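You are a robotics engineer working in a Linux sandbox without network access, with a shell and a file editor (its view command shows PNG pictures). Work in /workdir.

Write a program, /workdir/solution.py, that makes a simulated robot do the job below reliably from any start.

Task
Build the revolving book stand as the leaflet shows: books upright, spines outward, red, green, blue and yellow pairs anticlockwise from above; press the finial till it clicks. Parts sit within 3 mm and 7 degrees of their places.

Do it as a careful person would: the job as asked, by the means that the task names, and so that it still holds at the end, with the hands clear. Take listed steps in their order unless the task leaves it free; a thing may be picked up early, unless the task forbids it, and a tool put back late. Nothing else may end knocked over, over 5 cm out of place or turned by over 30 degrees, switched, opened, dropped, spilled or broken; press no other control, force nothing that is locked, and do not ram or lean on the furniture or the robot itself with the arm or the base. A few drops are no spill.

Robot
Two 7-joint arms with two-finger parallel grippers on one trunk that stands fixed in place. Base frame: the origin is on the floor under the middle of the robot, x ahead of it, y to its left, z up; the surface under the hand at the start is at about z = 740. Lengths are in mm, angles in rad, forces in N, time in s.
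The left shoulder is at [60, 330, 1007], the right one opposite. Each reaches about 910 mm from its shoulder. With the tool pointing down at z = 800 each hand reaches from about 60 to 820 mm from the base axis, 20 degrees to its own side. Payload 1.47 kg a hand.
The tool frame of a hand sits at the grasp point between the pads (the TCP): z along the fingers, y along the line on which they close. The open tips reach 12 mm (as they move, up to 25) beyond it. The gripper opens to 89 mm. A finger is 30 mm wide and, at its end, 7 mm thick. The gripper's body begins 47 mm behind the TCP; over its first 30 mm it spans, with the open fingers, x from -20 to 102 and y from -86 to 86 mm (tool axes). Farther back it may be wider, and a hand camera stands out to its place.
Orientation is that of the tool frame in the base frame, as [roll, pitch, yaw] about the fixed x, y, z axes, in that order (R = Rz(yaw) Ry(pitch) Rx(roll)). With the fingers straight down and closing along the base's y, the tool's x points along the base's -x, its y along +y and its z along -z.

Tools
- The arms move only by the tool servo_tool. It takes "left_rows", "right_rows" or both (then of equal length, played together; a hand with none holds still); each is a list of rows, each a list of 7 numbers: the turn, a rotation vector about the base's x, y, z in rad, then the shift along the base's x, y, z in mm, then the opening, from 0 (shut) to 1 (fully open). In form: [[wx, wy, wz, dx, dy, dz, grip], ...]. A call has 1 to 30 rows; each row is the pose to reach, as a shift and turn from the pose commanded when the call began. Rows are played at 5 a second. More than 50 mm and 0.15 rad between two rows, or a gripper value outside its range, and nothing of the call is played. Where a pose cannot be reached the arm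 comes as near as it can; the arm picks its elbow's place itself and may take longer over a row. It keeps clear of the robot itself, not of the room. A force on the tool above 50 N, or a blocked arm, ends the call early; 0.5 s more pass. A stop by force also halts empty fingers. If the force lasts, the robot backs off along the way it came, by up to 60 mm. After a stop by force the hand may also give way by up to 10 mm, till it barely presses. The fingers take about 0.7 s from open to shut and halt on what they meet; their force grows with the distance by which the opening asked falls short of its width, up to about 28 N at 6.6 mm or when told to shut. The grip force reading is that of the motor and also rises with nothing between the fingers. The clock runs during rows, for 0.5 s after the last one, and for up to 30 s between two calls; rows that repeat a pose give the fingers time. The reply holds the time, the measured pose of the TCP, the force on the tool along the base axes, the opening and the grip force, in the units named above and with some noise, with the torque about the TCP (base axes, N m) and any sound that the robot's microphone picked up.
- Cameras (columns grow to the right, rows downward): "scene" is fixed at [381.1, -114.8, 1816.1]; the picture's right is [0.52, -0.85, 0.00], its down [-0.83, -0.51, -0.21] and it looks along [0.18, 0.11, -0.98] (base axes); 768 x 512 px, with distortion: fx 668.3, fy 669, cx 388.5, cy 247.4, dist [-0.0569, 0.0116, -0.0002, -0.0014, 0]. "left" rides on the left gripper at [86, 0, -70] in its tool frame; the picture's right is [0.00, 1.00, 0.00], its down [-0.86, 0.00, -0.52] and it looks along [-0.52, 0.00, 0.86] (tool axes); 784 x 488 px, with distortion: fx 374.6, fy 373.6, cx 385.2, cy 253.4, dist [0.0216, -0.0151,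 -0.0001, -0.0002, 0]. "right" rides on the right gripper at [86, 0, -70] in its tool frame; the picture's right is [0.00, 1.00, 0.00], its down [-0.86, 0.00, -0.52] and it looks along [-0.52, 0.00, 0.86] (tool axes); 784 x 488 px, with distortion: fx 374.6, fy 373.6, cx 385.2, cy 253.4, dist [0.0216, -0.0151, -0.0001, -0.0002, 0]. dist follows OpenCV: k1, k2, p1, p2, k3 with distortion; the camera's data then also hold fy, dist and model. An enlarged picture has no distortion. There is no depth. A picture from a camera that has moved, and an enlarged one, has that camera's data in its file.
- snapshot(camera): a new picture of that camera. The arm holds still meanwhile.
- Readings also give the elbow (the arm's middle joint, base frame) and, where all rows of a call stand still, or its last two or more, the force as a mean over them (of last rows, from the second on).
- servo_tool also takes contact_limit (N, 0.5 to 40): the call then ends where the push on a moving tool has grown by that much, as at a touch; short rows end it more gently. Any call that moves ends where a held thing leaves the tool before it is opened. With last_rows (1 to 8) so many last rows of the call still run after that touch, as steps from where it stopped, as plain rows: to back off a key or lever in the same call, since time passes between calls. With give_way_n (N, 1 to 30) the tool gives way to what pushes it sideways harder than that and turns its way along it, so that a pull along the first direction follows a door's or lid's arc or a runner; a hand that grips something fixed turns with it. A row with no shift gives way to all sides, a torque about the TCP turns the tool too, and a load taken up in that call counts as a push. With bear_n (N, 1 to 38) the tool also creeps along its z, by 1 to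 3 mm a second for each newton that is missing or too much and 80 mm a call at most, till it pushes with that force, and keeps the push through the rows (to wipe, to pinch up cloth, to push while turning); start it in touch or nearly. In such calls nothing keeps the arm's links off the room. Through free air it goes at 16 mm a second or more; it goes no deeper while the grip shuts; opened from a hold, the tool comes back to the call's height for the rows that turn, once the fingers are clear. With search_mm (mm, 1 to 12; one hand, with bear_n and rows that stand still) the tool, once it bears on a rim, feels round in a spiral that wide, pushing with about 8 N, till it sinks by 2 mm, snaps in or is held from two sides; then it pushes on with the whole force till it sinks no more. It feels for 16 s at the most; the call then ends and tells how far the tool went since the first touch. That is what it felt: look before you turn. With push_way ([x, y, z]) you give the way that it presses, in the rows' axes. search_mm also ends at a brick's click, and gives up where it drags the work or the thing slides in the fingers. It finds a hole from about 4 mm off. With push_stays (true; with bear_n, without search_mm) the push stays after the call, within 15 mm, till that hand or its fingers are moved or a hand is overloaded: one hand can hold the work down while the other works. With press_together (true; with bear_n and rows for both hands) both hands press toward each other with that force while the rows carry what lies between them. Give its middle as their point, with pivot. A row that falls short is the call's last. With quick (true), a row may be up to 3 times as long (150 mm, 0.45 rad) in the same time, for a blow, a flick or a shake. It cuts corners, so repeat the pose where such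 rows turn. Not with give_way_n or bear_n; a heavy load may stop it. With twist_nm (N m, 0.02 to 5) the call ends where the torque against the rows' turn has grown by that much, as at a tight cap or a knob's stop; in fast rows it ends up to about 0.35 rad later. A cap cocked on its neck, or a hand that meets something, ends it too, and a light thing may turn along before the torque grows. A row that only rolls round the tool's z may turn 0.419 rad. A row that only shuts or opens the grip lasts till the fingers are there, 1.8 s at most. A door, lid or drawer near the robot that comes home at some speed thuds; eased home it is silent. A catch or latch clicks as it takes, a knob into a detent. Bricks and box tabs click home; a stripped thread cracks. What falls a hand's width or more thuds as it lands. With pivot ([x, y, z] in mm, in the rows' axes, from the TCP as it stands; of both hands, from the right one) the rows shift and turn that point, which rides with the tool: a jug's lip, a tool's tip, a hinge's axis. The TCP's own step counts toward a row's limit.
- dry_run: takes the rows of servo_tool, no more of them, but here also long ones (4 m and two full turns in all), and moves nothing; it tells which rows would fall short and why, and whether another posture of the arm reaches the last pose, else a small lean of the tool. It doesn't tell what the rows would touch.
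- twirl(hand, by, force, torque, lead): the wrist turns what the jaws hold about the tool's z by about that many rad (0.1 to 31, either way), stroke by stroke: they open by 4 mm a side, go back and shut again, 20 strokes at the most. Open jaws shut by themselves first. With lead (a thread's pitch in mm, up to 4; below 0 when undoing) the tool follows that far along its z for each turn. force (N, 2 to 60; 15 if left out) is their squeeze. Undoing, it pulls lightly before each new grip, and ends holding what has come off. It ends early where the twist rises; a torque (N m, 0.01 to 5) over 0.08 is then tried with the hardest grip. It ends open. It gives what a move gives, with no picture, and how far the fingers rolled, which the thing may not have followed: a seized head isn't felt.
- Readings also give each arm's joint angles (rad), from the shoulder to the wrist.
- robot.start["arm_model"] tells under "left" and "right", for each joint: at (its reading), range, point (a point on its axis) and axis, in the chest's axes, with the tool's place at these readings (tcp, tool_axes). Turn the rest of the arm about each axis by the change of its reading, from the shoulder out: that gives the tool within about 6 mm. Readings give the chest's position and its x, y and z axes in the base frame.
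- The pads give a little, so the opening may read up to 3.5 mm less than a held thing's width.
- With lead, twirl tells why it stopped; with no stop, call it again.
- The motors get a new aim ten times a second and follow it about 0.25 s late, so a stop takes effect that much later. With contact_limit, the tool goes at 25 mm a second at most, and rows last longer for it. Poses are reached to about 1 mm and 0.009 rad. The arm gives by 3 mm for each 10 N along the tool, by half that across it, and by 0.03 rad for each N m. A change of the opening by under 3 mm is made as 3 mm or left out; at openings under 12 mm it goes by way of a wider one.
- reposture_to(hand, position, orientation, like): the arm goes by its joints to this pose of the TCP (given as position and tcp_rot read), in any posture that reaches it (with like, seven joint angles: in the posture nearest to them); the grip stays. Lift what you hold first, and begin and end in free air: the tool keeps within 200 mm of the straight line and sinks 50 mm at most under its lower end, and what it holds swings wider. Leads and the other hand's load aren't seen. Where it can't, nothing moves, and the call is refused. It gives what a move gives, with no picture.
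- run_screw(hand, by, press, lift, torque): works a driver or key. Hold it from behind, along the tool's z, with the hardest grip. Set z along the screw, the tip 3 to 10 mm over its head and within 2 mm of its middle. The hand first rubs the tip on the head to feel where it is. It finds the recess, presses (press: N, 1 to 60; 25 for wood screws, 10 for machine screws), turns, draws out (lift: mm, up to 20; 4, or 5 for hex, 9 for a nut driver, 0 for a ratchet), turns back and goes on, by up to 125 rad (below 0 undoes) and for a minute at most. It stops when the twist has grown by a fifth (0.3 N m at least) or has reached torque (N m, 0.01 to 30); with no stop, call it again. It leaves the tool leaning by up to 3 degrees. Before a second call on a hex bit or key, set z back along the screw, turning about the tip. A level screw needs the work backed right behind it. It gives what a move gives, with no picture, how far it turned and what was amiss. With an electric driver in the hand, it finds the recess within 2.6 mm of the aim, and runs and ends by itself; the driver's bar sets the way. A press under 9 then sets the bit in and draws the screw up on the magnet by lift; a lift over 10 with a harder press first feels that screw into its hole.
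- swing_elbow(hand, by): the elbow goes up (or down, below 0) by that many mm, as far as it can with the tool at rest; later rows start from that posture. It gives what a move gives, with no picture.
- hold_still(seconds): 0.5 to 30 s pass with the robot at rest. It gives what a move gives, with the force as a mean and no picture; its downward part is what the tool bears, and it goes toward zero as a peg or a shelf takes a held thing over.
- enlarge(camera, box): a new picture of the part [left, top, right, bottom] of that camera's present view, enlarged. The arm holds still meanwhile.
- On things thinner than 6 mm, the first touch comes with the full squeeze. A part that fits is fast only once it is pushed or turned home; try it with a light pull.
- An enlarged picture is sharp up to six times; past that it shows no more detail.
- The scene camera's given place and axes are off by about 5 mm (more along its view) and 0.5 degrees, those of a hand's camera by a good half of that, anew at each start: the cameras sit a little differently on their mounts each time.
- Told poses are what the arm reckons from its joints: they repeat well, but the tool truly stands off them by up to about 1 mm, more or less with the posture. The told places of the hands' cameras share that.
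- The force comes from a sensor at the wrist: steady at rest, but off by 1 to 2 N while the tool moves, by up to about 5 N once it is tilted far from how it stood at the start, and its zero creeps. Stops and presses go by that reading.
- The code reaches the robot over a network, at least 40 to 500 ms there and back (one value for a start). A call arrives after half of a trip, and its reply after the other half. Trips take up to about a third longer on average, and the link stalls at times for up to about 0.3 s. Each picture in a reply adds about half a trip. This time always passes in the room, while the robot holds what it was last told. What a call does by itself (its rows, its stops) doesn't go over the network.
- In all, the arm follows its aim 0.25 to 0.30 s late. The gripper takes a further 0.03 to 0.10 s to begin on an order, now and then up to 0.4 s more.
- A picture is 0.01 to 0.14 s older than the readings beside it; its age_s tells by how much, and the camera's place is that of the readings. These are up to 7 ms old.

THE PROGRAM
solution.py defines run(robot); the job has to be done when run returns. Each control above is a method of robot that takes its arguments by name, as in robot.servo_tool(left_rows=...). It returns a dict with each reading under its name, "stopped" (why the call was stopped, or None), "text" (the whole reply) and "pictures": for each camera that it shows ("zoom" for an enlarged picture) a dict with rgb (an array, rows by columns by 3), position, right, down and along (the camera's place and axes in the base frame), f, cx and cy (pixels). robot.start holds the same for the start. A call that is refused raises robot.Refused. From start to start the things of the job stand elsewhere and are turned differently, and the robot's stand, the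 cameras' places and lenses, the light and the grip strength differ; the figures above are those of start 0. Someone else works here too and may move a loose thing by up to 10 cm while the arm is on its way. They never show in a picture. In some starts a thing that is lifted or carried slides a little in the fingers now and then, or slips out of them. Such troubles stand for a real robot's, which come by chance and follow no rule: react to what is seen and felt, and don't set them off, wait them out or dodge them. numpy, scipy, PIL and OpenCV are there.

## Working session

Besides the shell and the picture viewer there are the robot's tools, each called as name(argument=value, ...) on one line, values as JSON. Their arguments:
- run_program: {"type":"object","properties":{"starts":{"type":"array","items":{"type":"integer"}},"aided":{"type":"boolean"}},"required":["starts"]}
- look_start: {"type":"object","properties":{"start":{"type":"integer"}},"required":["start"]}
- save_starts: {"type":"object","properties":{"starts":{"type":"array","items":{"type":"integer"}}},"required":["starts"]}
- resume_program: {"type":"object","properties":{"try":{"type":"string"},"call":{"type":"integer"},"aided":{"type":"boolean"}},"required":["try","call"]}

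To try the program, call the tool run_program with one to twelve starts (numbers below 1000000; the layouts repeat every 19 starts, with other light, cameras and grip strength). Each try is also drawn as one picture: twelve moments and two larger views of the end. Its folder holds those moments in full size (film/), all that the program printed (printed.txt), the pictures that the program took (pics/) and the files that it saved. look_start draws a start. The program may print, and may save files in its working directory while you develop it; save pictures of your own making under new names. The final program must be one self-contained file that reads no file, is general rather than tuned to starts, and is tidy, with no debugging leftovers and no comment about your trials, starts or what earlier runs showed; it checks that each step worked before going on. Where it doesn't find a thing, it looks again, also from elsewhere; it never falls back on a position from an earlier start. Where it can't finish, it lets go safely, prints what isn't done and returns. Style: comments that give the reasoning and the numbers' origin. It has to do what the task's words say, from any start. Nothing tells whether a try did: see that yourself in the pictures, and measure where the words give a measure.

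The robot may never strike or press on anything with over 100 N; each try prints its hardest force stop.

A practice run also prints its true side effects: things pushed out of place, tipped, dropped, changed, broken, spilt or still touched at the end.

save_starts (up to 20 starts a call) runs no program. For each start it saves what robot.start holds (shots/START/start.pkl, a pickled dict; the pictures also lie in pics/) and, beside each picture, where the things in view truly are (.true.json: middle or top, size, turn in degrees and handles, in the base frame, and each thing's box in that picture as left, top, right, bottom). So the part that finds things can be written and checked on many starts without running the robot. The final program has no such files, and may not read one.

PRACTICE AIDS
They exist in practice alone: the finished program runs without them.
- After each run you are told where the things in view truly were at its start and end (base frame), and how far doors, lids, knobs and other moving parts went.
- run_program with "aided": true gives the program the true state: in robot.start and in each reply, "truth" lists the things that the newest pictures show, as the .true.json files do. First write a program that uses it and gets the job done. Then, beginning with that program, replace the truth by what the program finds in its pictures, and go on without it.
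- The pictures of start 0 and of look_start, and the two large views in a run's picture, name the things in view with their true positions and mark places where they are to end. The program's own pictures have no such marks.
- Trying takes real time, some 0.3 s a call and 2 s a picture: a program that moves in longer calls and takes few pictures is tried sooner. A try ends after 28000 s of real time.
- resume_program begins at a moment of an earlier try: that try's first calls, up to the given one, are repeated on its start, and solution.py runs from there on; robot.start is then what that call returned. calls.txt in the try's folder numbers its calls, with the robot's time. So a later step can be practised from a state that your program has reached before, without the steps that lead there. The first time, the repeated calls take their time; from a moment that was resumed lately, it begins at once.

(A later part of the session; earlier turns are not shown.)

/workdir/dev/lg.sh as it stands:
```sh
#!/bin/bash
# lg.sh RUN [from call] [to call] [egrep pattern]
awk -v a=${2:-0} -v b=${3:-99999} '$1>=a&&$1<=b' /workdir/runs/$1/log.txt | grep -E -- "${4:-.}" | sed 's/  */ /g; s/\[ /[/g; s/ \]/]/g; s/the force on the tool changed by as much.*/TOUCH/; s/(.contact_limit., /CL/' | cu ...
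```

run_program(starts=[125,126,127,128,129,130,131,132,133,134,135,136])

```text
start 125: the program ran to its end; ended at 1284 s after 781 calls; force stops 0; side effects: none; picture: runs/038_start125/film.png
truly, at the start (base frame, mm): weighted foot middle [459.0, -75.0, 818.0], turned -171.0 degrees; bearing ring middle [595.0, 3.0, 744.0], turned 5.0 degrees; lower deck middle [565.0, 263.0, 795.0], turned -88.0 degrees; top deck middle [399.0, 257.0, 759.0], turned -88.0 degrees; partition middle [357.0, 108.0, 792.0], turned -88.0 degrees; turned post middle [380.0, -241.0, 799.0], turned -90.0 degrees; miniature book middle [555.0, -296.0, 783.0], turned -87.0 degrees; miniature book middle [463.0, -354.0, 783.0], turned -93.0 degrees; partition middle [399.0, 109.0, 792.0], turned -88.0 degrees; turned post middle [380.0, -297.0, 799.0], turned -90.0 degrees; miniature book middle [463.0, -238.0, 783.0], turned -94.0 degrees; miniature book middle [349.0, -480.0, 775.0], turned 75.0 degrees; partition middle [441.0, 111.0, 792.0], turned -88.0 degrees; turned post middle [380.0, -353.0, 799.0], turned -90.0 degrees; miniature book middle [463.0, -412.0, 783.0], turned -88.0 degrees; miniature book middle [555.0, -238.0, 783.0], turned -92.0 degrees
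truly, at the end (base frame, mm): weighted foot middle [459.0, -75.0, 818.0], turned -171.0 degrees; lower deck middle [459.0, -75.0, 813.0], turned -87.0 degrees; top deck middle [459.0, -75.0, 873.0], turned -87.0 degrees; turned post middle [521.0, -6.0, 821.0], turned -110.0 degrees; miniature book middle [415.0, -85.0, 816.0], turned -88.0 degrees; miniature book middle [416.0, -117.0, 816.0], turned -88.0 degrees; partition middle [503.0, -86.0, 815.0], turned 3.0 degrees; turned post middle [397.0, -142.0, 821.0], turned 91.0 degrees; miniature book middle [501.0, -117.0, 816.0], turned 2.0 degrees; miniature book middle [469.0, -118.0, 816.0], turned 2.0 degrees; partition middle [415.0, -63.0, 815.0], turned 3.0 degrees; turned post middle [391.0, -13.0, 821.0], turned 48.0 degrees; miniature book middle [503.0, -33.0, 816.0], turned 92.0 degrees; miniature book middle [504.0, -64.0, 816.0], turned 92.0 degrees; partition middle [448.0, -119.0, 815.0], turned -87.0 degrees; turned post middle [526.0, -136.0, 821.0], turned 47.0 degrees

start 126: the program ran to its end; ended at 1200 s after 864 calls; force stops 0; side effects: none; picture: runs/038_start126/film.png
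truly, at the start (base frame, mm): weighted foot middle [602.0, -36.0, 818.0], turned 57.0 degrees; bearing ring middle [576.0, 130.0, 752.0], turned -56.0 degrees; lower deck middle [624.0, 293.0, 795.0], turned -92.0 degrees; top deck middle [458.0, 298.0, 759.0], turned -92.0 degrees; partition middle [406.0, 152.0, 792.0], turned -92.0 degrees; turned post middle [430.0, -191.0, 799.0], turned -90.0 degrees; miniature book middle [591.0, -260.0, 783.0], turned -75.0 degrees; miniature book middle [471.0, -303.0, 783.0], turned -168.0 degrees; partition middle [448.0, 150.0, 792.0], turned -92.0 degrees; turned post middle [430.0, -247.0, 799.0], turned -90.0 degrees; miniature book middle [478.0, -198.0, 783.0], turned 89.0 degrees; miniature book middle [369.0, -328.0, 775.0], turned 174.0 degrees; partition middle [490.0, 149.0, 792.0], turned -92.0 degrees; turned post middle [430.0, -303.0, 799.0], turned -90.0 degrees; miniature book middle [591.0, -314.0, 783.0], turned 101.0 degrees; miniature book middle [605.0, -188.0, 783.0], turned -92.0 degrees
truly, at the end (base frame, mm): weighted foot middle [520.0, -52.0, 818.0], turned 60.0 degrees; bearing ring middle [520.0, -52.0, 762.0], turned -58.0 degrees; lower deck middle [519.0, -52.0, 813.0], turned -90.0 degrees; top deck middle [520.0, -52.0, 873.0], turned -90.0 degrees; miniature book middle [473.0, -60.0, 816.0], turned -91.0 degrees; miniature book middle [474.0, -92.0, 816.0], turned -90.0 degrees; partition middle [476.0, -38.0, 815.0], turned 0.0 degrees; turned post middle [454.0, -117.0, 821.0], turned 135.0 degrees; partition middle [506.0, -96.0, 815.0], turned -90.0 degrees; turned post middle [454.0, 13.0, 821.0], turned 23.0 degrees; finial middle [520.0, -52.0, 900.0], turned -170.0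 degrees

start 127: the program ran to its end; ended at 563 s after 300 calls; force stops 0; side effects: none; picture: runs/038_start127/film.png
truly, at the start (base frame, mm): weighted foot middle [550.0, -133.0, 818.0], turned 36.0 degrees; bearing ring middle [652.0, 14.0, 752.0], turned 97.0 degrees; lower deck middle [668.0, 193.0, 795.0], turned -90.0 degrees; top deck middle [502.0, 193.0, 759.0], turned -90.0 degrees; partition middle [455.0, 45.0, 792.0], turned -90.0 degrees; turned post middle [477.0, -291.0, 799.0], turned -90.0 degrees; miniature book middle [652.0, -347.0, 783.0], turned -87.0 degrees; miniature book middle [745.0, -426.0, 775.0], turned -161.0 degrees; partition middle [497.0, 45.0, 792.0], turned -90.0 degrees; turned post middle [477.0, -347.0, 799.0], turned -90.0 degrees; miniature book middle [525.0, -291.0, 783.0], turned -42.0 degrees; miniature book middle [610.0, -431.0, 783.0], turned -67.0 degrees; partition middle [539.0, 45.0, 792.0], turned -90.0 degrees; turned post middle [476.0, -403.0, 799.0], turned -90.0 degrees; miniature book middle [522.0, -458.0, 783.0], turned 77.0 degrees; miniature book middle [652.0, -289.0, 783.0], turned -92.0 degrees
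truly, at the end (base frame, mm): weighted foot middle [701.0, -112.0, 818.0], turned 21.0 degrees; bearing ring middle [652.0, 14.0, 752.0], turned 97.0 degrees; lower deck middle [668.0, 193.0, 795.0], turned -90.0 degrees; top deck middle [502.0, 193.0, 759.0], turned -90.0 degrees; partition middle [455.0, 45.0, 792.0], turned -90.0 degrees; turned post middle [477.0, -291.0, 799.0], turned -90.0 degrees; miniature book middle [652.0, -347.0, 783.0], turned -87.0 degrees; miniature book middle [745.0, -426.0, 775.0], turned -161.0 degrees; partition middle [497.0, 45.0, 792.0], turned -90.0 degrees; turned post middle [477.0, -347.0, 799.0], turned -90.0 degrees; miniature book middle [525.0, -291.0, 783.0], turned -42.0 degrees; miniature book middle [610.0, -431.0, 783.0], turned -67.0 degrees; partition middle [539.0, 45.0, 792.0], turned -90.0 degrees; turned post middle [476.0, -403.0, 799.0], turned -90.0 degrees; miniature book middle [522.0, -458.0, 783.0], turned 77.0 degrees; miniature book middle [652.0, -289.0, 783.0], turned -92.0 degrees
the foot, attempt 1: there is no room for the fingers round the foot
the foot, attempt 2: there is no room for the fingers round the foot
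the foot, attempt 3: there is no room for the fingers round the foot
the foot, attempt 4: there is no room for the fingers round the foot
the foot, attempt 5: there is no room for the fingers round the foot
the foot, attempt 6: there is no room for the fingers round the foot
the foot, attempt 7: there is no room for the fingers round the foot
the foot, attempt 8: there is no room for the fingers round the foot
the foot, attempt 9: there is no room for the fingers round the foot
the foot, attempt 10: there is no room for the fingers round the foot
the foot, attempt 11: there is no room for the fingers round the foot
the foot, attempt 12: there is no room for the fingers round the foot
Not done: the foot, the bearing ring, the lower deck, setting up the r

start 128: the program ran to its end; ended at 1624 s after 847 calls; force stops 0; side effects: none; picture: runs/038_start128/film.png
truly, at the start (base frame, mm): weighted foot middle [476.0, -157.0, 818.0], turned 88.0 degrees; bearing ring middle [568.0, 13.0, 752.0], turned 88.0 degrees; lower deck middle [568.0, 193.0, 795.0], turned -90.0 degrees; top deck middle [402.0, 193.0, 759.0], turned -90.0 degrees; partition middle [355.0, 45.0, 792.0], turned -90.0 degrees; turned post middle [380.0, -291.0, 799.0], turned -90.0 degrees; miniature book middle [553.0, -330.0, 783.0], turned 101.0 degrees; miniature book middle [354.0, -539.0, 775.0], turned -159.0 degrees; partition middle [397.0, 45.0, 792.0], turned -90.0 degrees; turned post middle [380.0, -347.0, 799.0], turned -90.0 degrees; miniature book middle [463.0, -288.0, 783.0], turned -94.0 degrees; miniature book middle [645.0, -452.0, 775.0], turned 7.0 degrees; partition middle [439.0, 45.0, 792.0], turned -90.0 degrees; turned post middle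 [380.0, -403.0, 799.0], turned -90.0 degrees; miniature book middle [502.0, -467.0, 783.0], turned -90.0 degrees; miniature book middle [555.0, -288.0, 783.0], turned -92.0 degrees
truly, at the end (base frame, mm): lower deck middle [461.0, -129.0, 813.0], turned -89.0 degrees; top deck middle [461.0, -130.0, 873.0], turned -89.0 degrees; partition middle [417.0, -116.0, 815.0], turned 1.0 degrees; miniature book middle [416.0, -169.0, 816.0], turned -90.0 degrees; miniature book middle [415.0, -137.0, 816.0], turned -90.0 degrees; turned post middle [524.0, -63.0, 821.0], turned -67.0 degrees; turned post middle [395.0, -65.0, 821.0], turned 46.0 degrees; turned post middle [397.0, -195.0, 821.0], turned 90.0 degrees; miniature book middle [420.0, -85.0, 816.0], turned -179.0 degrees; miniature book middle [453.0, -84.0, 816.0], turned -179.0 degrees; finial middle [460.0, -130.0, 900.0], turned -62.0 degrees; book board middle [475.0, -375.0, 749.0], turned -90.0 degrees; polishing cloth middle [604.0, -684.0, 767.0], its own corners [[589.0, -669.0, 741.0], [626.0, -777.0, 748.0], [628.0, -625.0, 792.0], [626.0, -566.0, 741.0]], 19% lying open
the lower deck, attempt 1: no finial is in sight

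start 129: the program ran to its end; ended at 1574 s after 764 calls; force stops 0; side effects: none; picture: runs/038_start129/film.png
truly, at the start (base frame, mm): weighted foot middle [532.0, -87.0, 818.0], turned -48.0 degrees; bearing ring middle [540.0, 116.0, 752.0], turned -92.0 degrees; lower deck middle [568.0, 263.0, 795.0], turned -92.0 degrees; top deck middle [402.0, 268.0, 759.0], turned -92.0 degrees; partition middle [350.0, 122.0, 792.0], turned -92.0 degrees; turned post middle [380.0, -241.0, 799.0], turned -90.0 degrees; miniature book middle [555.0, -296.0, 783.0], turned -87.0 degrees; miniature book middle [318.0, -340.0, 775.0], turned 165.0 degrees; partition middle [392.0, 120.0, 792.0], turned -92.0 degrees; turned post middle [380.0, -297.0, 799.0], turned -90.0 degrees; miniature book middle [463.0, -238.0, 783.0], turned -94.0 degrees; miniature book middle [652.0, -341.0, 775.0], turned -119.0 degrees; partition middle [434.0, 119.0, 792.0], turned -92.0 degrees; turned post middle [380.0, -353.0, 799.0], turned -90.0 degrees; miniature book middle [463.0, -412.0, 783.0], turned -88.0 degrees; miniature book middle [555.0, -238.0, 783.0], turned -92.0 degrees
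truly, at the end (base frame, mm): weighted foot middle [521.0, -70.0, 818.0], turned -46.0 degrees; lower deck middle [521.0, -70.0, 813.0], turned -96.0 degrees; top deck middle [402.0, 268.0, 759.0], turned -92.0 degrees; partition middle [563.0, -87.0, 815.0], turned -6.0 degrees; turned post middle [463.0, 1.0, 821.0], turned 17.0 degrees; miniature book middle [555.0, -296.0, 783.0], turned -87.0 degrees; miniature book middle [318.0, -340.0, 775.0], turned 165.0 degrees; partition middle [536.0, -27.0, 816.0], turned 84.0 degrees; turned post middle [451.0, -128.0, 821.0], turned -5.0 degrees; miniature book middle [463.0, -238.0, 783.0], turned -94.0 degrees; miniature book middle [652.0, -341.0, 775.0], turned -119.0 degrees; partition middle [479.0, -52.0, 816.0], turned -6.0 degrees; turned post middle [459.0, -271.0, 755.0], turned 106.0 degrees; miniature book middle [463.0, -412.0, 783.0], turned -88.0 degrees; miniature book middle [555.0, -238.0, 783.0], turned -92.0 degrees; partition middle [503.0, -112.0, 816.0], turned -96.0 degrees
post 3, attempt 1: the post slipped out of the fingers
post 4, attempt 1: the post is not where it was seen
post 4, attempt 2: no post is in sight
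post 4, attempt 3: no post is in sight
post 4, attempt 4: the post is not where it was seen
post 4, attempt 5: the post is not where it was seen
post 4, attempt 6: no post is in sight
post 4, attempt 7: no post is in sight
post 4, attempt 8: no post is in sight
post 4, attempt 9: no post is in sight
post 4, attempt 10: no post is in sight
post 4, attempt 11: no post is in sight
post 4, attempt 12: no post is in sight
Not done: post 4, red book 1, red book 2, green book 1, green book 2,

start 130: the program ran to its end; ended at 1389 s after 817 calls; force stops 0; side effects: none; picture: runs/038_start130/film.png
truly, at the start (base frame, mm): weighted foot middle [476.0, -55.0, 818.0], turned -173.0 degrees; bearing ring middle [598.0, 49.0, 744.0], turned -99.0 degrees; lower deck middle [569.0, 294.0, 795.0], turned -90.0 degrees; top deck middle [403.0, 294.0, 759.0], turned -90.0 degrees; partition middle [357.0, 146.0, 792.0], turned -90.0 degrees; turned post middle [380.0, -191.0, 799.0], turned -90.0 degrees; miniature book middle [555.0, -246.0, 783.0], turned -87.0 degrees; miniature book middle [435.0, -311.0, 783.0], turned 92.0 degrees; partition middle [399.0, 146.0, 792.0], turned -90.0 degrees; turned post middle [380.0, -247.0, 799.0], turned -90.0 degrees; miniature book middle [463.0, -188.0, 783.0], turned -94.0 degrees; miniature book middle [491.0, -422.0, 775.0], turned -63.0 degrees; partition middle [441.0, 146.0, 792.0], turned -90.0 degrees; turned post middle [380.0, -303.0, 799.0], turned -90.0 degrees; miniature book middle [543.0, -355.0, 783.0], turned 162.0 degrees; miniature book middle [539.0, -191.0, 783.0], turned -79.0 degrees
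truly, at the end (base frame, mm): weighted foot middle [478.0, -34.0, 818.0], turned -171.0 degrees; bearing ring middle [478.0, -34.0, 762.0], turned -88.0 degrees; lower deck middle [479.0, -34.0, 813.0], turned -88.0 degrees; top deck middle [479.0, -34.0, 873.0], turned -88.0 degrees; partition middle [435.0, -22.0, 815.0], turned 3.0 degrees; turned post middle [411.0, 28.0, 821.0], turned 25.0 degrees; miniature book middle [436.0, -75.0, 816.0], turned -88.0 degrees; miniature book middle [434.0, -43.0, 816.0], turned -88.0 degrees; turned post middle [546.0, -97.0, 821.0], turned -111.0 degrees; miniature book middle [521.0, -77.0, 816.0], turned 2.0 degrees; turned post middle [417.0, -101.0, 821.0], turned 160.0 degrees; miniature book middle [522.0, 8.0, 816.0], turned 93.0 degrees; miniature book middle [469.0, 11.0, 816.0], turned -178.0 degrees; finial middle [478.0, -34.0, 900.0], turned 9.0 degrees; polishing cloth middle [604.0, -584.0, 767.0], its own corners [[589.0, -569.0, 741.0], [626.0, -677.0, 748.0], [627.0, -525.0, 792.0], [626.0, -466.0, 741.0]], 19% lying open

start 131: the program ran to its end; ended at 1614 s after 929 calls; force stops 0; side effects: none; picture: runs/038_start131/film.png
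truly, at the start (base frame, mm): weighted foot middle [490.0, -96.0, 818.0], turned -80.0 degrees; bearing ring middle [579.0, 103.0, 752.0], turned 172.0 degrees; lower deck middle [568.0, 243.0, 795.0], turned -90.0 degrees; top deck middle [402.0, 243.0, 759.0], turned -90.0 degrees; partition middle [355.0, 95.0, 792.0], turned -90.0 degrees; turned post middle [380.0, -241.0, 799.0], turned -90.0 degrees; miniature book middle [555.0, -296.0, 783.0], turned -87.0 degrees; miniature book middle [351.0, -483.0, 775.0], turned 37.0 degrees; partition middle [397.0, 95.0, 792.0], turned -90.0 degrees; turned post middle [380.0, -297.0, 799.0], turned -90.0 degrees; miniature book middle [421.0, -234.0, 783.0], turned 165.0 degrees; miniature book middle [652.0, -335.0, 775.0], turned 27.0 degrees; partition middle [439.0, 95.0, 792.0], turned -90.0 degrees; turned post middle [380.0, -353.0, 799.0], turned -90.0 degrees; miniature book middle [540.0, -482.0, 775.0], turned -34.0 degrees; miniature book middle [555.0, -238.0, 783.0], turned -92.0 degrees
truly, at the end (base frame, mm): weighted foot middle [491.0, -88.0, 818.0], turned -79.0 degrees; lower deck middle [490.0, -88.0, 813.0], turned -89.0 degrees; top deck middle [491.0, -88.0, 873.0], turned -89.0 degrees; turned post middle [424.0, -23.0, 821.0], turned 46.0 degrees; miniature book middle [447.0, -128.0, 816.0], turned -89.0 degrees; miniature book middle [446.0, -96.0, 816.0], turned -90.0 degrees; partition middle [503.0, -44.0, 815.0], turned 91.0 degrees; turned post middle [554.0, -22.0, 821.0], turned -67.0 degrees; turned post middle [426.0, -154.0, 821.0], turned 112.0 degrees; miniature book middle [450.0, -43.0, 816.0], turned -179.0 degrees; miniature book middle [482.0, -44.0, 816.0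], turned -180.0 degrees; finial middle [491.0, -88.0, 900.0], turned 84.0 degrees; polishing cloth middle [604.0, -634.0, 767.0], its own corners [[589.0, -619.0, 741.0], [626.0, -727.0, 748.0], [628.0, -575.0, 792.0], [626.0, -516.0, 741.0]], 19% lying open; book board middle [475.0, -325.0, 749.0], turned -90.0 degrees
post 4, attempt 1: the post slipped out of the fingers
yellow book 2, attempt 1: no yellow book is in sight

start 132: the program ran to its end; ended at 1215 s after 828 calls; force stops 0; side effects: none; picture: runs/038_start132/film.png
truly, at the start (base frame, mm): weighted foot middle [515.0, -93.0, 818.0], turned 106.0 degrees; bearing ring middle [526.0, 115.0, 752.0], turned 73.0 degrees; lower deck middle [568.0, 243.0, 795.0], turned -90.0 degrees; top deck middle [402.0, 243.0, 759.0], turned -90.0 degrees; partition middle [355.0, 95.0, 792.0], turned -90.0 degrees; turned post middle [380.0, -241.0, 799.0], turned -90.0 degrees; miniature book middle [543.0, -308.0, 783.0], turned -11.0 degrees; miniature book middle [558.0, -372.0, 783.0], turned -1.0 degrees; partition middle [397.0, 95.0, 792.0], turned -90.0 degrees; turned post middle [380.0, -297.0, 799.0], turned -90.0 degrees; miniature book middle [463.0, -238.0, 783.0], turned -94.0 degrees; miniature book middle [540.0, -481.0, 775.0], turned -94.0 degrees; partition middle [439.0, 95.0, 792.0], turned -90.0 degrees; turned post middle [380.0, -353.0, 799.0], turned -90.0 degrees; miniature book middle [466.0, -481.0, 775.0], turned 119.0 degrees; miniature book middle [555.0, -238.0, 783.0], turned -92.0 degrees
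truly, at the end (base frame, mm): lower deck middle [509.0, -81.0, 813.0], turned -88.0 degrees; top deck middle [509.0, -82.0, 873.0], turned -88.0 degrees; partition middle [465.0, -70.0, 815.0], turned 3.0 degrees; turned post middle [571.0, -14.0, 821.0], turned -87.0 degrees; miniature book middle [466.0, -122.0, 816.0], turned -87.0 degrees; miniature book middle [464.0, -91.0, 816.0], turned -87.0 degrees; turned post middle [576.0, -143.0, 821.0], turned 2.0 degrees; partition middle [553.0, -93.0, 815.0], turned 2.0 degrees; turned post middle [442.0, -19.0, 821.0], turned 26.0 degrees; miniature book middle [552.0, -40.0, 816.0], turned 92.0 degrees; miniature book middle [553.0, -72.0, 816.0], turned 92.0 degrees; turned post middle [447.0, -149.0, 821.0], turned 115.0 degrees; finial middle [509.0, -82.0, 900.0], turned 131.0 degrees; polishing cloth middle [604.0, -635.0, 767.0], its own corners [[588.0, -620.0, 741.0], [626.0, -727.0, 748.0], [627.0, -575.0, 792.0], [626.0, -517.0, 741.0]], 19% lying open; book board middle [475.0, -325.0, 749.0], turned -90.0 degrees

start 133: the program ran to its end; ended at 1691 s after 1040 calls; force stops 0; side effects: none; picture: runs/038_start133/film.png
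truly, at the start (base frame, mm): weighted foot middle [565.0, -20.0, 818.0], turned 164.0 degrees; bearing ring middle [703.0, 57.0, 744.0], turned -129.0 degrees; lower deck middle [668.0, 306.0, 795.0], turned -93.0 degrees; top deck middle [502.0, 314.0, 759.0], turned -93.0 degrees; partition middle [448.0, 168.0, 792.0], turned -93.0 degrees; turned post middle [480.0, -191.0, 799.0], turned -90.0 degrees; miniature book middle [655.0, -246.0, 783.0], turned -87.0 degrees; miniature book middle [753.0, -347.0, 775.0], turned -32.0 degrees; partition middle [490.0, 166.0, 792.0], turned -93.0 degrees; turned post middle [480.0, -247.0, 799.0], turned -90.0 degrees; miniature book middle [537.0, -184.0, 783.0], turned 145.0 degrees; miniature book middle [574.0, -415.0, 775.0], turned 85.0 degrees; partition middle [532.0, 164.0, 792.0], turned -93.0 degrees; turned post middle [480.0, -303.0, 799.0], turned -90.0 degrees; miniature book middle [537.0, -303.0, 783.0], turned 77.0 degrees; miniature book middle [655.0, -188.0, 783.0], turned -92.0 degrees
truly, at the end (base frame, mm): weighted foot middle [565.0, -20.0, 818.0], turned 164.0 degrees; lower deck middle [564.0, -20.0, 814.0], turned -85.0 degrees; top deck middle [502.0, 314.0, 759.0], turned -93.0 degrees; partition middle [577.0, 25.0, 816.0], turned 95.0 degrees; turned post middle [624.0, 49.0, 822.0], turned -176.0 degrees; miniature book middle [520.0, -32.0, 816.0], turned -86.0 degrees; miniature book middle [521.0, -63.0, 816.0], turned -86.0 degrees; partition middle [609.0, -30.0, 815.0], turned 5.0 degrees; turned post middle [495.0, 39.0, 822.0], turned 27.0 degrees; miniature book middle [575.0, -64.0, 816.0], turned 5.0 degrees; miniature book middle [607.0, -62.0, 816.0], turned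 4.0 degrees; partition middle [557.0, -65.0, 815.0], turned -85.0 degrees; turned post middle [505.0, -90.0, 821.0], turned 161.0 degrees; miniature book middle [622.0, -7.0, 816.0], turned 92.0 degrees; miniature book middle [655.0, -188.0, 783.0], turned -92.0 degrees; partition middle [520.0, -10.0, 816.0], turned 4.0 degrees
partition 1, attempt 1: the partition is not where it was seen
partition 1, attempt 2: the partition is not where it was seen
partition 1, attempt 3: the partition is not where it was seen
partition 1, attempt 4: the partition is not where it was seen
blue book 1, attempt 1: the fingers met something on their way to the blue book
blue book 1, attempt 2: the fingers met something on their way to the post
blue book 1, attempt 3: the fingers met something on their way to the post
blue book 1, attempt 4: the fingers met something on their way to the post
blue book 1, attempt 5: the fingers met something on their way to the post
blue book 1, attempt 6: the post slipped out of the fingers
blue book 1, attempt 7: the fingers met something on their way to the post
blue book 1, attempt 8: the post is not where it was seen
blue book 1, attempt 9: the fingers met something on their way to the blue book
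blue book 1, attempt 10: the fingers met something on their way to the blue book
blue book 1, attempt 11: the fingers met something on their way to the blue book
blue book 1, attempt 12: the fingers met something on their way to the blue book
Not done: blue book 1, blue book 2, yellow book 1, yellow book 2, chec

start 134: the program ran to its end; ended at 1304 s after 857 calls; force stops 0; side effects: none; picture: runs/038_start134/film.png
truly, at the start (base frame, mm): weighted foot middle [374.0, -179.0, 818.0], turned 20.0 degrees; bearing ring middle [479.0, 15.0, 752.0], turned -72.0 degrees; lower deck middle [513.0, 170.0, 795.0], turned -86.0 degrees; top deck middle [347.0, 158.0, 759.0], turned -86.0 degrees; partition middle [311.0, 7.0, 792.0], turned -86.0 degrees; turned post middle [322.0, -337.0, 799.0], turned -89.0 degrees; miniature book middle [498.0, -389.0, 783.0], turned -86.0 degrees; miniature book middle [604.0, -557.0, 775.0], turned -155.0 degrees; partition middle [353.0, 10.0, 792.0], turned -86.0 degrees; turned post middle [323.0, -393.0, 799.0], turned -89.0 degrees; miniature book middle [370.0, -334.0, 783.0], turned 35.0 degrees; miniature book middle [285.0, -589.0, 775.0], turned -111.0 degrees; partition middle [395.0, 13.0, 792.0], turned -86.0 degrees; turned post middle [324.0, -449.0, 799.0], turned -89.0 degrees; miniature book middle [477.0, -490.0, 783.0], turned 45.0 degrees; miniature book middle [497.0, -331.0, 783.0], turned -91.0 degrees
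truly, at the end (base frame, mm): weighted foot middle [376.0, -172.0, 818.0], turned 19.0 degrees; lower deck middle [376.0, -172.0, 813.0], turned -89.0 degrees; top deck middle [377.0, -173.0, 873.0], turned -89.0 degrees; partition middle [364.0, -216.0, 815.0], turned 91.0 degrees; turned post middle [441.0, -106.0, 821.0], turned -65.0 degrees; miniature book middle [332.0, -212.0, 816.0], turned -89.0 degrees; miniature book middle [332.0, -181.0, 816.0], turned -89.0 degrees; partition middle [333.0, -159.0, 815.0], turned 1.0 degrees; turned post middle [310.0, -108.0, 821.0], turned 47.0 degrees; miniature book middle [385.0, -217.0, 816.0], turned 1.0 degrees; turned post middle [313.0, -238.0, 821.0], turned 136.0 degrees; miniature book middle [421.0, -163.0, 816.0], turned 91.0 degrees; miniature book middle [421.0, -131.0, 816.0], turned 91.0 degrees; partition middle [421.0, -185.0, 815.0], turned 1.0 degrees; turned post middle [442.0, -236.0, 821.0], turned 46.0 degrees; miniature book middle [368.0, -127.0, 816.0], turned -179.0 degrees
partition 4, attempt 1: no partition is in sight

start 135: the program ran to its end; ended at 1861 s after 1437 calls; force stops 0; side effects: none; picture: runs/038_start135/film.png
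truly, at the start (base frame, mm): weighted foot middle [488.0, -44.0, 818.0], turned 7.0 degrees; bearing ring middle [524.0, 178.0, 752.0], turned 60.0 degrees; lower deck middle [518.0, 293.0, 795.0], turned -90.0 degrees; top deck middle [352.0, 293.0, 759.0], turned -90.0 degrees; partition middle [305.0, 145.0, 792.0], turned -90.0 degrees; turned post middle [349.0, -175.0, 799.0], turned -102.0 degrees; miniature book middle [509.0, -265.0, 783.0], turned -99.0 degrees; miniature book middle [377.0, -434.0, 775.0], turned 89.0 degrees; partition middle [347.0, 145.0, 792.0], turned -90.0 degrees; turned post middle [338.0, -230.0, 799.0], turned -102.0 degrees; miniature book middle [431.0, -189.0, 783.0], turned -106.0 degrees; miniature book middle [485.0, -379.0, 783.0], turned -98.0 degrees; partition middle [389.0, 145.0, 792.0], turned -90.0 degrees; turned post middle [326.0, -285.0, 799.0], turned -102.0 degrees; miniature book middle [377.0, -311.0, 783.0], turned -44.0 degrees; miniature book middle [521.0, -208.0, 783.0], turned -104.0 degrees
truly, at the end (base frame, mm): weighted foot middle [489.0, -46.0, 818.0], turned 7.0 degrees; lower deck middle [489.0, -46.0, 813.0], turned 121.0 degrees; top deck middle [490.0, -46.0, 873.0], turned -59.0 degrees; partition middle [479.0, -2.0, 815.0], turned -59.0 degrees; finial middle [489.0, -46.0, 900.0], turned 115.0 degrees; polishing cloth middle [554.0, -584.0, 767.0], its own corners [[539.0, -569.0, 741.0], [576.0, -677.0, 748.0], [577.0, -525.0, 792.0], [576.0, -466.0, 741.0]], 19% lying open; book board middle [425.0, -277.0, 749.0], turned -102.0 degrees
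partition 3, attempt 1: the partition does not go into the deck
partition 3, attempt 2: the partition does not go into the deck
partition 3, attempt 3: the partition is not where it was seen
partition 4, attempt 1: the partition is not where it was seen
red book 2, attempt 1: the red book does not go down onto the deck

start 136: the program ran to its end; ended at 1498 s after 877 calls; force stops 0; side effects: none; picture: runs/038_start136/film.png
truly, at the start (base frame, mm): weighted foot middle [517.0, -57.0, 818.0], turned -95.0 degrees; bearing ring middle [605.0, 69.0, 752.0], turned 31.0 degrees; lower deck middle [621.0, 208.0, 795.0], turned -90.0 degrees; top deck middle [452.0, 243.0, 759.0], turned -90.0 degrees; partition middle [405.0, 95.0, 792.0], turned -90.0 degrees; turned post middle [430.0, -241.0, 799.0], turned -90.0 degrees; miniature book middle [574.0, -300.0, 783.0], turned 53.0 degrees; miniature book middle [484.0, -350.0, 783.0], turned -105.0 degrees; partition middle [447.0, 95.0, 792.0], turned -90.0 degrees; turned post middle [430.0, -297.0, 799.0], turned -90.0 degrees; miniature book middle [513.0, -238.0, 783.0], turned -94.0 degrees; miniature book middle [605.0, -412.0, 783.0], turned -86.0 degrees; partition middle [489.0, 95.0, 792.0], turned -90.0 degrees; turned post middle [430.0, -353.0, 799.0], turned -90.0 degrees; miniature book middle [398.0, -480.0, 775.0], turned -14.0 degrees; miniature book middle [605.0, -238.0, 783.0], turned -92.0 degrees
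truly, at the end (base frame, mm): weighted foot middle [520.0, -71.0, 818.0], turned -97.0 degrees; bearing ring middle [520.0, -71.0, 762.0], turned 31.0 degrees; lower deck middle [520.0, -71.0, 813.0], turned -88.0 degrees; top deck middle [520.0, -71.0, 873.0], turned -88.0 degrees; turned post middle [456.0, -138.0, 821.0], turned 136.0 degrees; miniature book middle [475.0, -80.0, 816.0], turned -89.0 degrees; miniature book middle [476.0, -112.0, 816.0], turned -89.0 degrees; turned post middle [587.0, -134.0, 821.0], turned -134.0 degrees; miniature book middle [560.0, -115.0, 816.0], turned 1.0 degrees; miniature book middle [529.0, -115.0, 816.0], turned 1.0 degrees; turned post middle [453.0, -8.0, 821.0], turned 24.0 degrees; partition middle [476.0, -59.0, 815.0], turned 1.0 degrees; finial middle [520.0, -71.0, 900.0], turned 94.0 degrees
```

```bash
cd /workdir; W=200 dev/lg.sh 038_start127 40 100 'PRINT|PICK|STEP|RESTOCK| \. |foot' | head -70
```

```text
41 88 . l ser 12 [-3.8 -2.1 0.1] -> [666.9, 191.2, 945.3] F [0.0, -0.1, -0.1] o 48.50 j357 [-0.73 0.44 -0.94] 
42 89 . l swi 1 [0 0 0] -> [666.6, 191.2, 946.2] F [0.1, -0.1, 0.0] o 48.50 j357 [-0.18 0.1 -0.75] 
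44 91 . l ser 6 [-95.4 22.5 25.1] -> [571.7, 213.5, 971.6] F [0.1, -0.2, 0.0] o 48.50 j357 [-0.28 0.06 -0.04] 
46 93 . l ser 7 [97.9 -21.1 -25.1] -> [669.4, 192.6, 945.7] F [0.2, -0.5, -0.1] o 48.50 j357 [-0.35 0.2 0.7] 
48 96 . l ser 12 [-0.5 1.3 0.1] -> [668.6, 193.9, 945.5] F [0.1, -0.4, -0.3] o 48.50 j357 [-0.62 0.36 2.1] 
49 98 . l swi 1 [0 0 0] -> [668.8, 194.0, 946.0] F [0.0, -0.4, 0.0] o 48.50 j357 [-0.43 0.25 2.16] 
50 98 fit#69 foot [6, 7, 8, 9] s=0.88 [550.5 -133.83 740.25] yaw -0.00 lean [-0.01 0.17] step [1.98 -2.09 0.25] [-0.17 -0.01 -0.]
50 98 RESTOCK missing [] 3 finial [661. 78. 759.] -58 up [-0.99 0. -0.11]; bearing ring [652. 13. 748.] 0; partition [497. 44. 748.] 90; partition [539. 44. 748.] 90; partition [581. 44. 750.] 90; par
50 98 STEP the foot
51 115 . l ser 16 [-369. 376.1 114.1] -> [299.8, 569.9, 1059.7] F [0.0, -0.1, -0.1] o 48.50 j357 [-0.77 -0.51 -0.26] 
52 117 . l swi 1 [0 0 0] -> [299.9, 569.5, 1060.3] F [0.1, -0.4, -0.2] o 48.50 j357 [-0.26 -0.12 -0.66] 
53 120 . r ser 13 [211.5 459. -83.7] -> [511.5, -110.8, 975.9] F [-0.4, 0.1, 0.1] o 30.00 j357 [0.4 -0.04 -0.56] 
54 120 fit#99 foot [15] s=0.96 [549.18 -132.66 740.76] yaw 0.00 lean [0.2 0.41] step [-1.03 1.48 0.51] [-0.23 0.22 0.]
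55 122 . r ser 3 [38.1 -20.9 -30.2] -> [549.7, -132.2, 945.6] F [-0.3, 0.1, 0.2] o 30.00 j357 [0.35 -0.08 -0.35] 
56 123 . r ser 2 [-0. 0.1 -4.2] -> [549.6, -132.0, 941.6] F [-0.6, 0.3, 0.2] o 30.00 j357 [0.35 -0.08 -0.34] 
57 123 fit#100 foot [16] s=0.92 [549.03 -132.38 740.55] yaw 0.00 lean [0.35 0.36] step [0.04 0.21 -0.21] [0.05 0.14 -0.]
57 123 PICK foot [549.33 -132.07 740.] yaw -0.00 lean [0. 0.] up [-0. -0. 1.] bottom 740.00 grasp [549.33 -132.07 869.77] yaw -135.00 lean [-0. -0.] w 8.00 room 15.00 cost 0.00 set 0.00
58 124 . r ser 2 [-0.3 -0.2 -12.] -> [549.1, -132.3, 929.8] F [-0.4, 0.1, 0.2] o 30.00 j357 [0.34 -0.09 -0.34] 
59 127 . r ser 12 [0. 0. -60.] CL5) -> [549.5, -132.6, 869.6] F [0.0, 0.1, 0.2] o 30.00 j357 [0.33 -0.12 -0.32] 
60 129 . r ser 1 [0. 0. 0.] -> [549.7, -133.4, 869.4] F [1.1, -2.0, 0.3] o 7.90 j357 [0.33 -0.12 -0.32] 
61 129 fit#101 foot [17] s=0.95 [549.31 -132.32 740.75] yaw 0.02 lean [0.41 0.48] step [0.04 1.07 0.44] [-0.53 0.3 0.]
62 130 . r ser 2 [-0. 0. 4.] -> [548.7, -132.8, 869.6] F [2.5, -0.9, -6.4] o 7.90 j357 [0.33 -0.12 -0.32] 
63 131 . r ser 2 [-0. 0. 7.4] -> [549.2, -132.1, 881.8] F [-0.2, 0.2, -10.3] o 7.90 j357 [0.33 -0.12 -0.32] 
64 132 . r ser 3 [-0. 0. 15.] -> [549.3, -131.8, 896.1] F [-0.4, 0.1, -10.4] o 7.90 j357 [0.34 -0.1 -0.33] 
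65 136 . r ser 5 [0. 0. 155.] -> [549.5, -132.4, 1051.6] F [-0.4, 0.1, -10.0] o 7.90 j357 [0.34 -0.06 -0.36] 
66 138 . r ser 5 [125.8 10.9 -0.1] -> [674.5, -121.7, 1051.4] F [-0.2, 0.0, -10.3] o 7.90 j357 [0.26 -0.19 -0.14] 
67 143 . r ser 20 [15.3 5.2 -98.2] CL6) -> [690.1, -115.5, 953.3] F [-0.2, 0.3, -10.3] o 7.90 j357 [0.26 -0.18 -0.12] 
68 146 . r ser 12 [9.2 3.1 -58.9] CL6) -> [699.2, -113.4, 893.5] F [0.0, 0.4, -10.6] o 7.90 j357 [0.25 -0.19 -0.11] 
69 147 . r ser 2 [-0. -0. -2.] -> [699.2, -113.2, 891.9] F [-0.3, 0.0, -10.4] o 7.90 j357 [0.25 -0.19 -0.11] 
70 148 . r ser 1 [0.2 0.4 0.] -> [699.3, -113.2, 892.1] F [-0.5, 0.1, -10.5] o 7.90 j357 [0.25 -0.19 -0.11] 
71 149 . r ser 1 [0.1 0.4 0.] -> [699.9, -111.7, 892.3] F [-0.3, 0.2, -10.1] o 7.90 j357 [0.25 -0.19 -0.11] 
72 150 . r ser 1 [-0.2 -0.4 0.] -> [699.9, -111.7, 892.4] F [-0.3, 0.1, -10.2] o 7.90 j357 [0.25 -0.19 -0.11] 
73 151 . r ser 1 [-0.2 -0.4 0.] -> [699.4, -113.3, 891.9] F [-0.3, 0.4, -10.4] o 7.90 j357 [0.25 -0.19 -0.11] 
74 153 . r ser 7 [0. 0. -9.] CL3) -> [699.8, -112.6, 882.8] F [-0.3, 0.1, -10.5] o 7.90 j357 [0.25 -0.2 -0.11] 
75 154 . r ser 2 [0. 0. -9.] CL6) -> [699.2, -113.0, 873.4] F [-0.5, -0.1, -10.5] o 7.90 j357 [0.24 -0.2 -0.11] 
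76 155 . r ser 6 [0. 0. -7.6] CL3) -> [699.7, -112.6, 870.9] F [-0.5, 0.0, -7.6] o 7.90 j357 [0.24 -0.2 -0.11] {'stopped': "stopped in row 6 (right hand): TOUCH
76 155 LOWER foot None [699.57 -112.75 741.94] 740.88
77 157 . r ser 1 [0. 0. 0.] -> [698.9, -112.9, 869.8] F [-0.3, 0.1, 0.4] o 29.70 j357 [0.24 -0.2 -0.11] 
78 159 . r ser 4 [0. 0. 30.] -> [699.3, -112.9, 899.3] F [-0.4, 0.0, 0.6] o 29.70 j357 [0.24 -0.19 -0.11] 
79 160 . r ser 3 [0. 0. 45.4] -> [699.3, -113.3, 945.1] F [-0.2, 0.2, 0.4] o 29.70 j357 [0.24 -0.18 -0.12] 
80 165 . r ser 16 [-399.3 -456.9 114.1] -> [300.6, -569.9, 1059.4] F [-0.2, 0.1, 0.4] o 29.70 j357 [-0.28 -0.14 -0.65] 
81 169 . l ser 18 [321.4 -626.6 -84.] -> [621.1, -56.7, 976.7] F [0.0, -0.1, 0.2] o 40.30 j357 [0.46 -0.37 1.68] 
82 170 . l swi 1 [0 0 0] -> [621.1, -56.6, 976.6] F [0.0, -0.4, -0.2] o 40.30 j357 [0.1 -0.09 1.59] 
83 170 fit#102 foot [18] s=0.89 [700.55 -112.38 740.5] yaw -14.92 lean [-0.15 0.21] step [0.16 -0.32 0.5] [-0.16 -0.2 0.]
84 173 . l ser 10 [7.8 -6.2 -30.1] -> [629.0, -62.9, 946.0] F [0.0, -0.4, 0.0] o 40.30 j357 [-0.07 0.07 2.8] 
85 174 . l ser 3 [1.1 -0.8 -4.5] -> [630.4, -63.8, 941.9] F [0.0, -0.5, 0.1] o 40.30 j357 [-0.07 0.07 2.8] 
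86 174 fit#103 foot [19] s=0.82 [701.24 -113.39 738.99] yaw -14.92 lean [-0.21 0.18] step [0.86 -0.85 -1.52] [0.04 -0.05 -0.]
87 174 PRINT the foot, attempt 1: there is no room for the fingers round the foot
88 176 . l ser 2 [-1.3 0.9 4.5] -> [629.1, -63.0, 945.8] F [0.1, -0.2, 0.0] o 40.30 j357 [-0.07 0.07 2.8] 
89 178 . l ser 7 [8.8 38.4 14.] -> [637.5, -24.2, 959.9] F [-0.1, -0.3, 0.0] o 88.80 j357 [0.03 -0.03 1.96] 
91 181 . l ser 12 [-2.8 -21.9 -0.] -> [634.9, -46.4, 960.3] F [-0.1, -0.2, 0.0] o 88.80 j357 [0.24 -0.19 0.5] 
93 184 . l ser 13 [-29.3 -41.4 -0.] -> [605.9, -88.1, 960.1] F [0.1, -0.3, -0.1] o 88.80 j357 [0.43 -0.35 -0.92] 
94 186 . l swi 1 [0 0 0] -> [605.6, -87.8, 960.3] F [-0.1, -0.4, 0.1] o 88.80 j357 [0.02 -0.02 -1.02] 
96 189 . l ser 12 [-15. 26.6 -0.1] -> [590.9, -61.3, 959.7] F [0.0, -0.4, -0.1] o 88.80 j357 [0.28 -0.19 -2.48] 
97 189 fit#104 foot [21, 22, 23, 24] s=0.82 [700.43 -112.91 739.81] yaw -14.92 lean [-0.07 0.12] step [0.05 -0.19 -0.19] [-0.1 -0.1 -0.]
97 189 RESTOCK missing [] 3 finial [661. 78. 760.] -60 up [-0.99 -0. -0.15]; bearing ring [651. 14. 747.] 0; partition [497. 44. 748.] 90; partition [539. 44. 748.] 90; partition [581. 44. 748.] 90; p
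98 197 . l ser 20 [4.4 -13.8 8.4] -> [594.9, -75.7, 968.6] F [0.1, -0.3, 0.1] o 39.90 j357 [-0.18 0.14 0.19] 
99 202 . l ser 19 [4. -12.3 7.5] -> [599.1, -87.5, 976.9] F [-0.3, -0.1, 0.1] o 39.90 j357 [-0.49 0.39 2.65] 
100 203 . l swi 1 [0 0 0] -> [598.7, -87.7, 976.4] F [-0.1, -0.6, 0.0] o 39.90 j357 [-0.22 0.17 2.71] 
```

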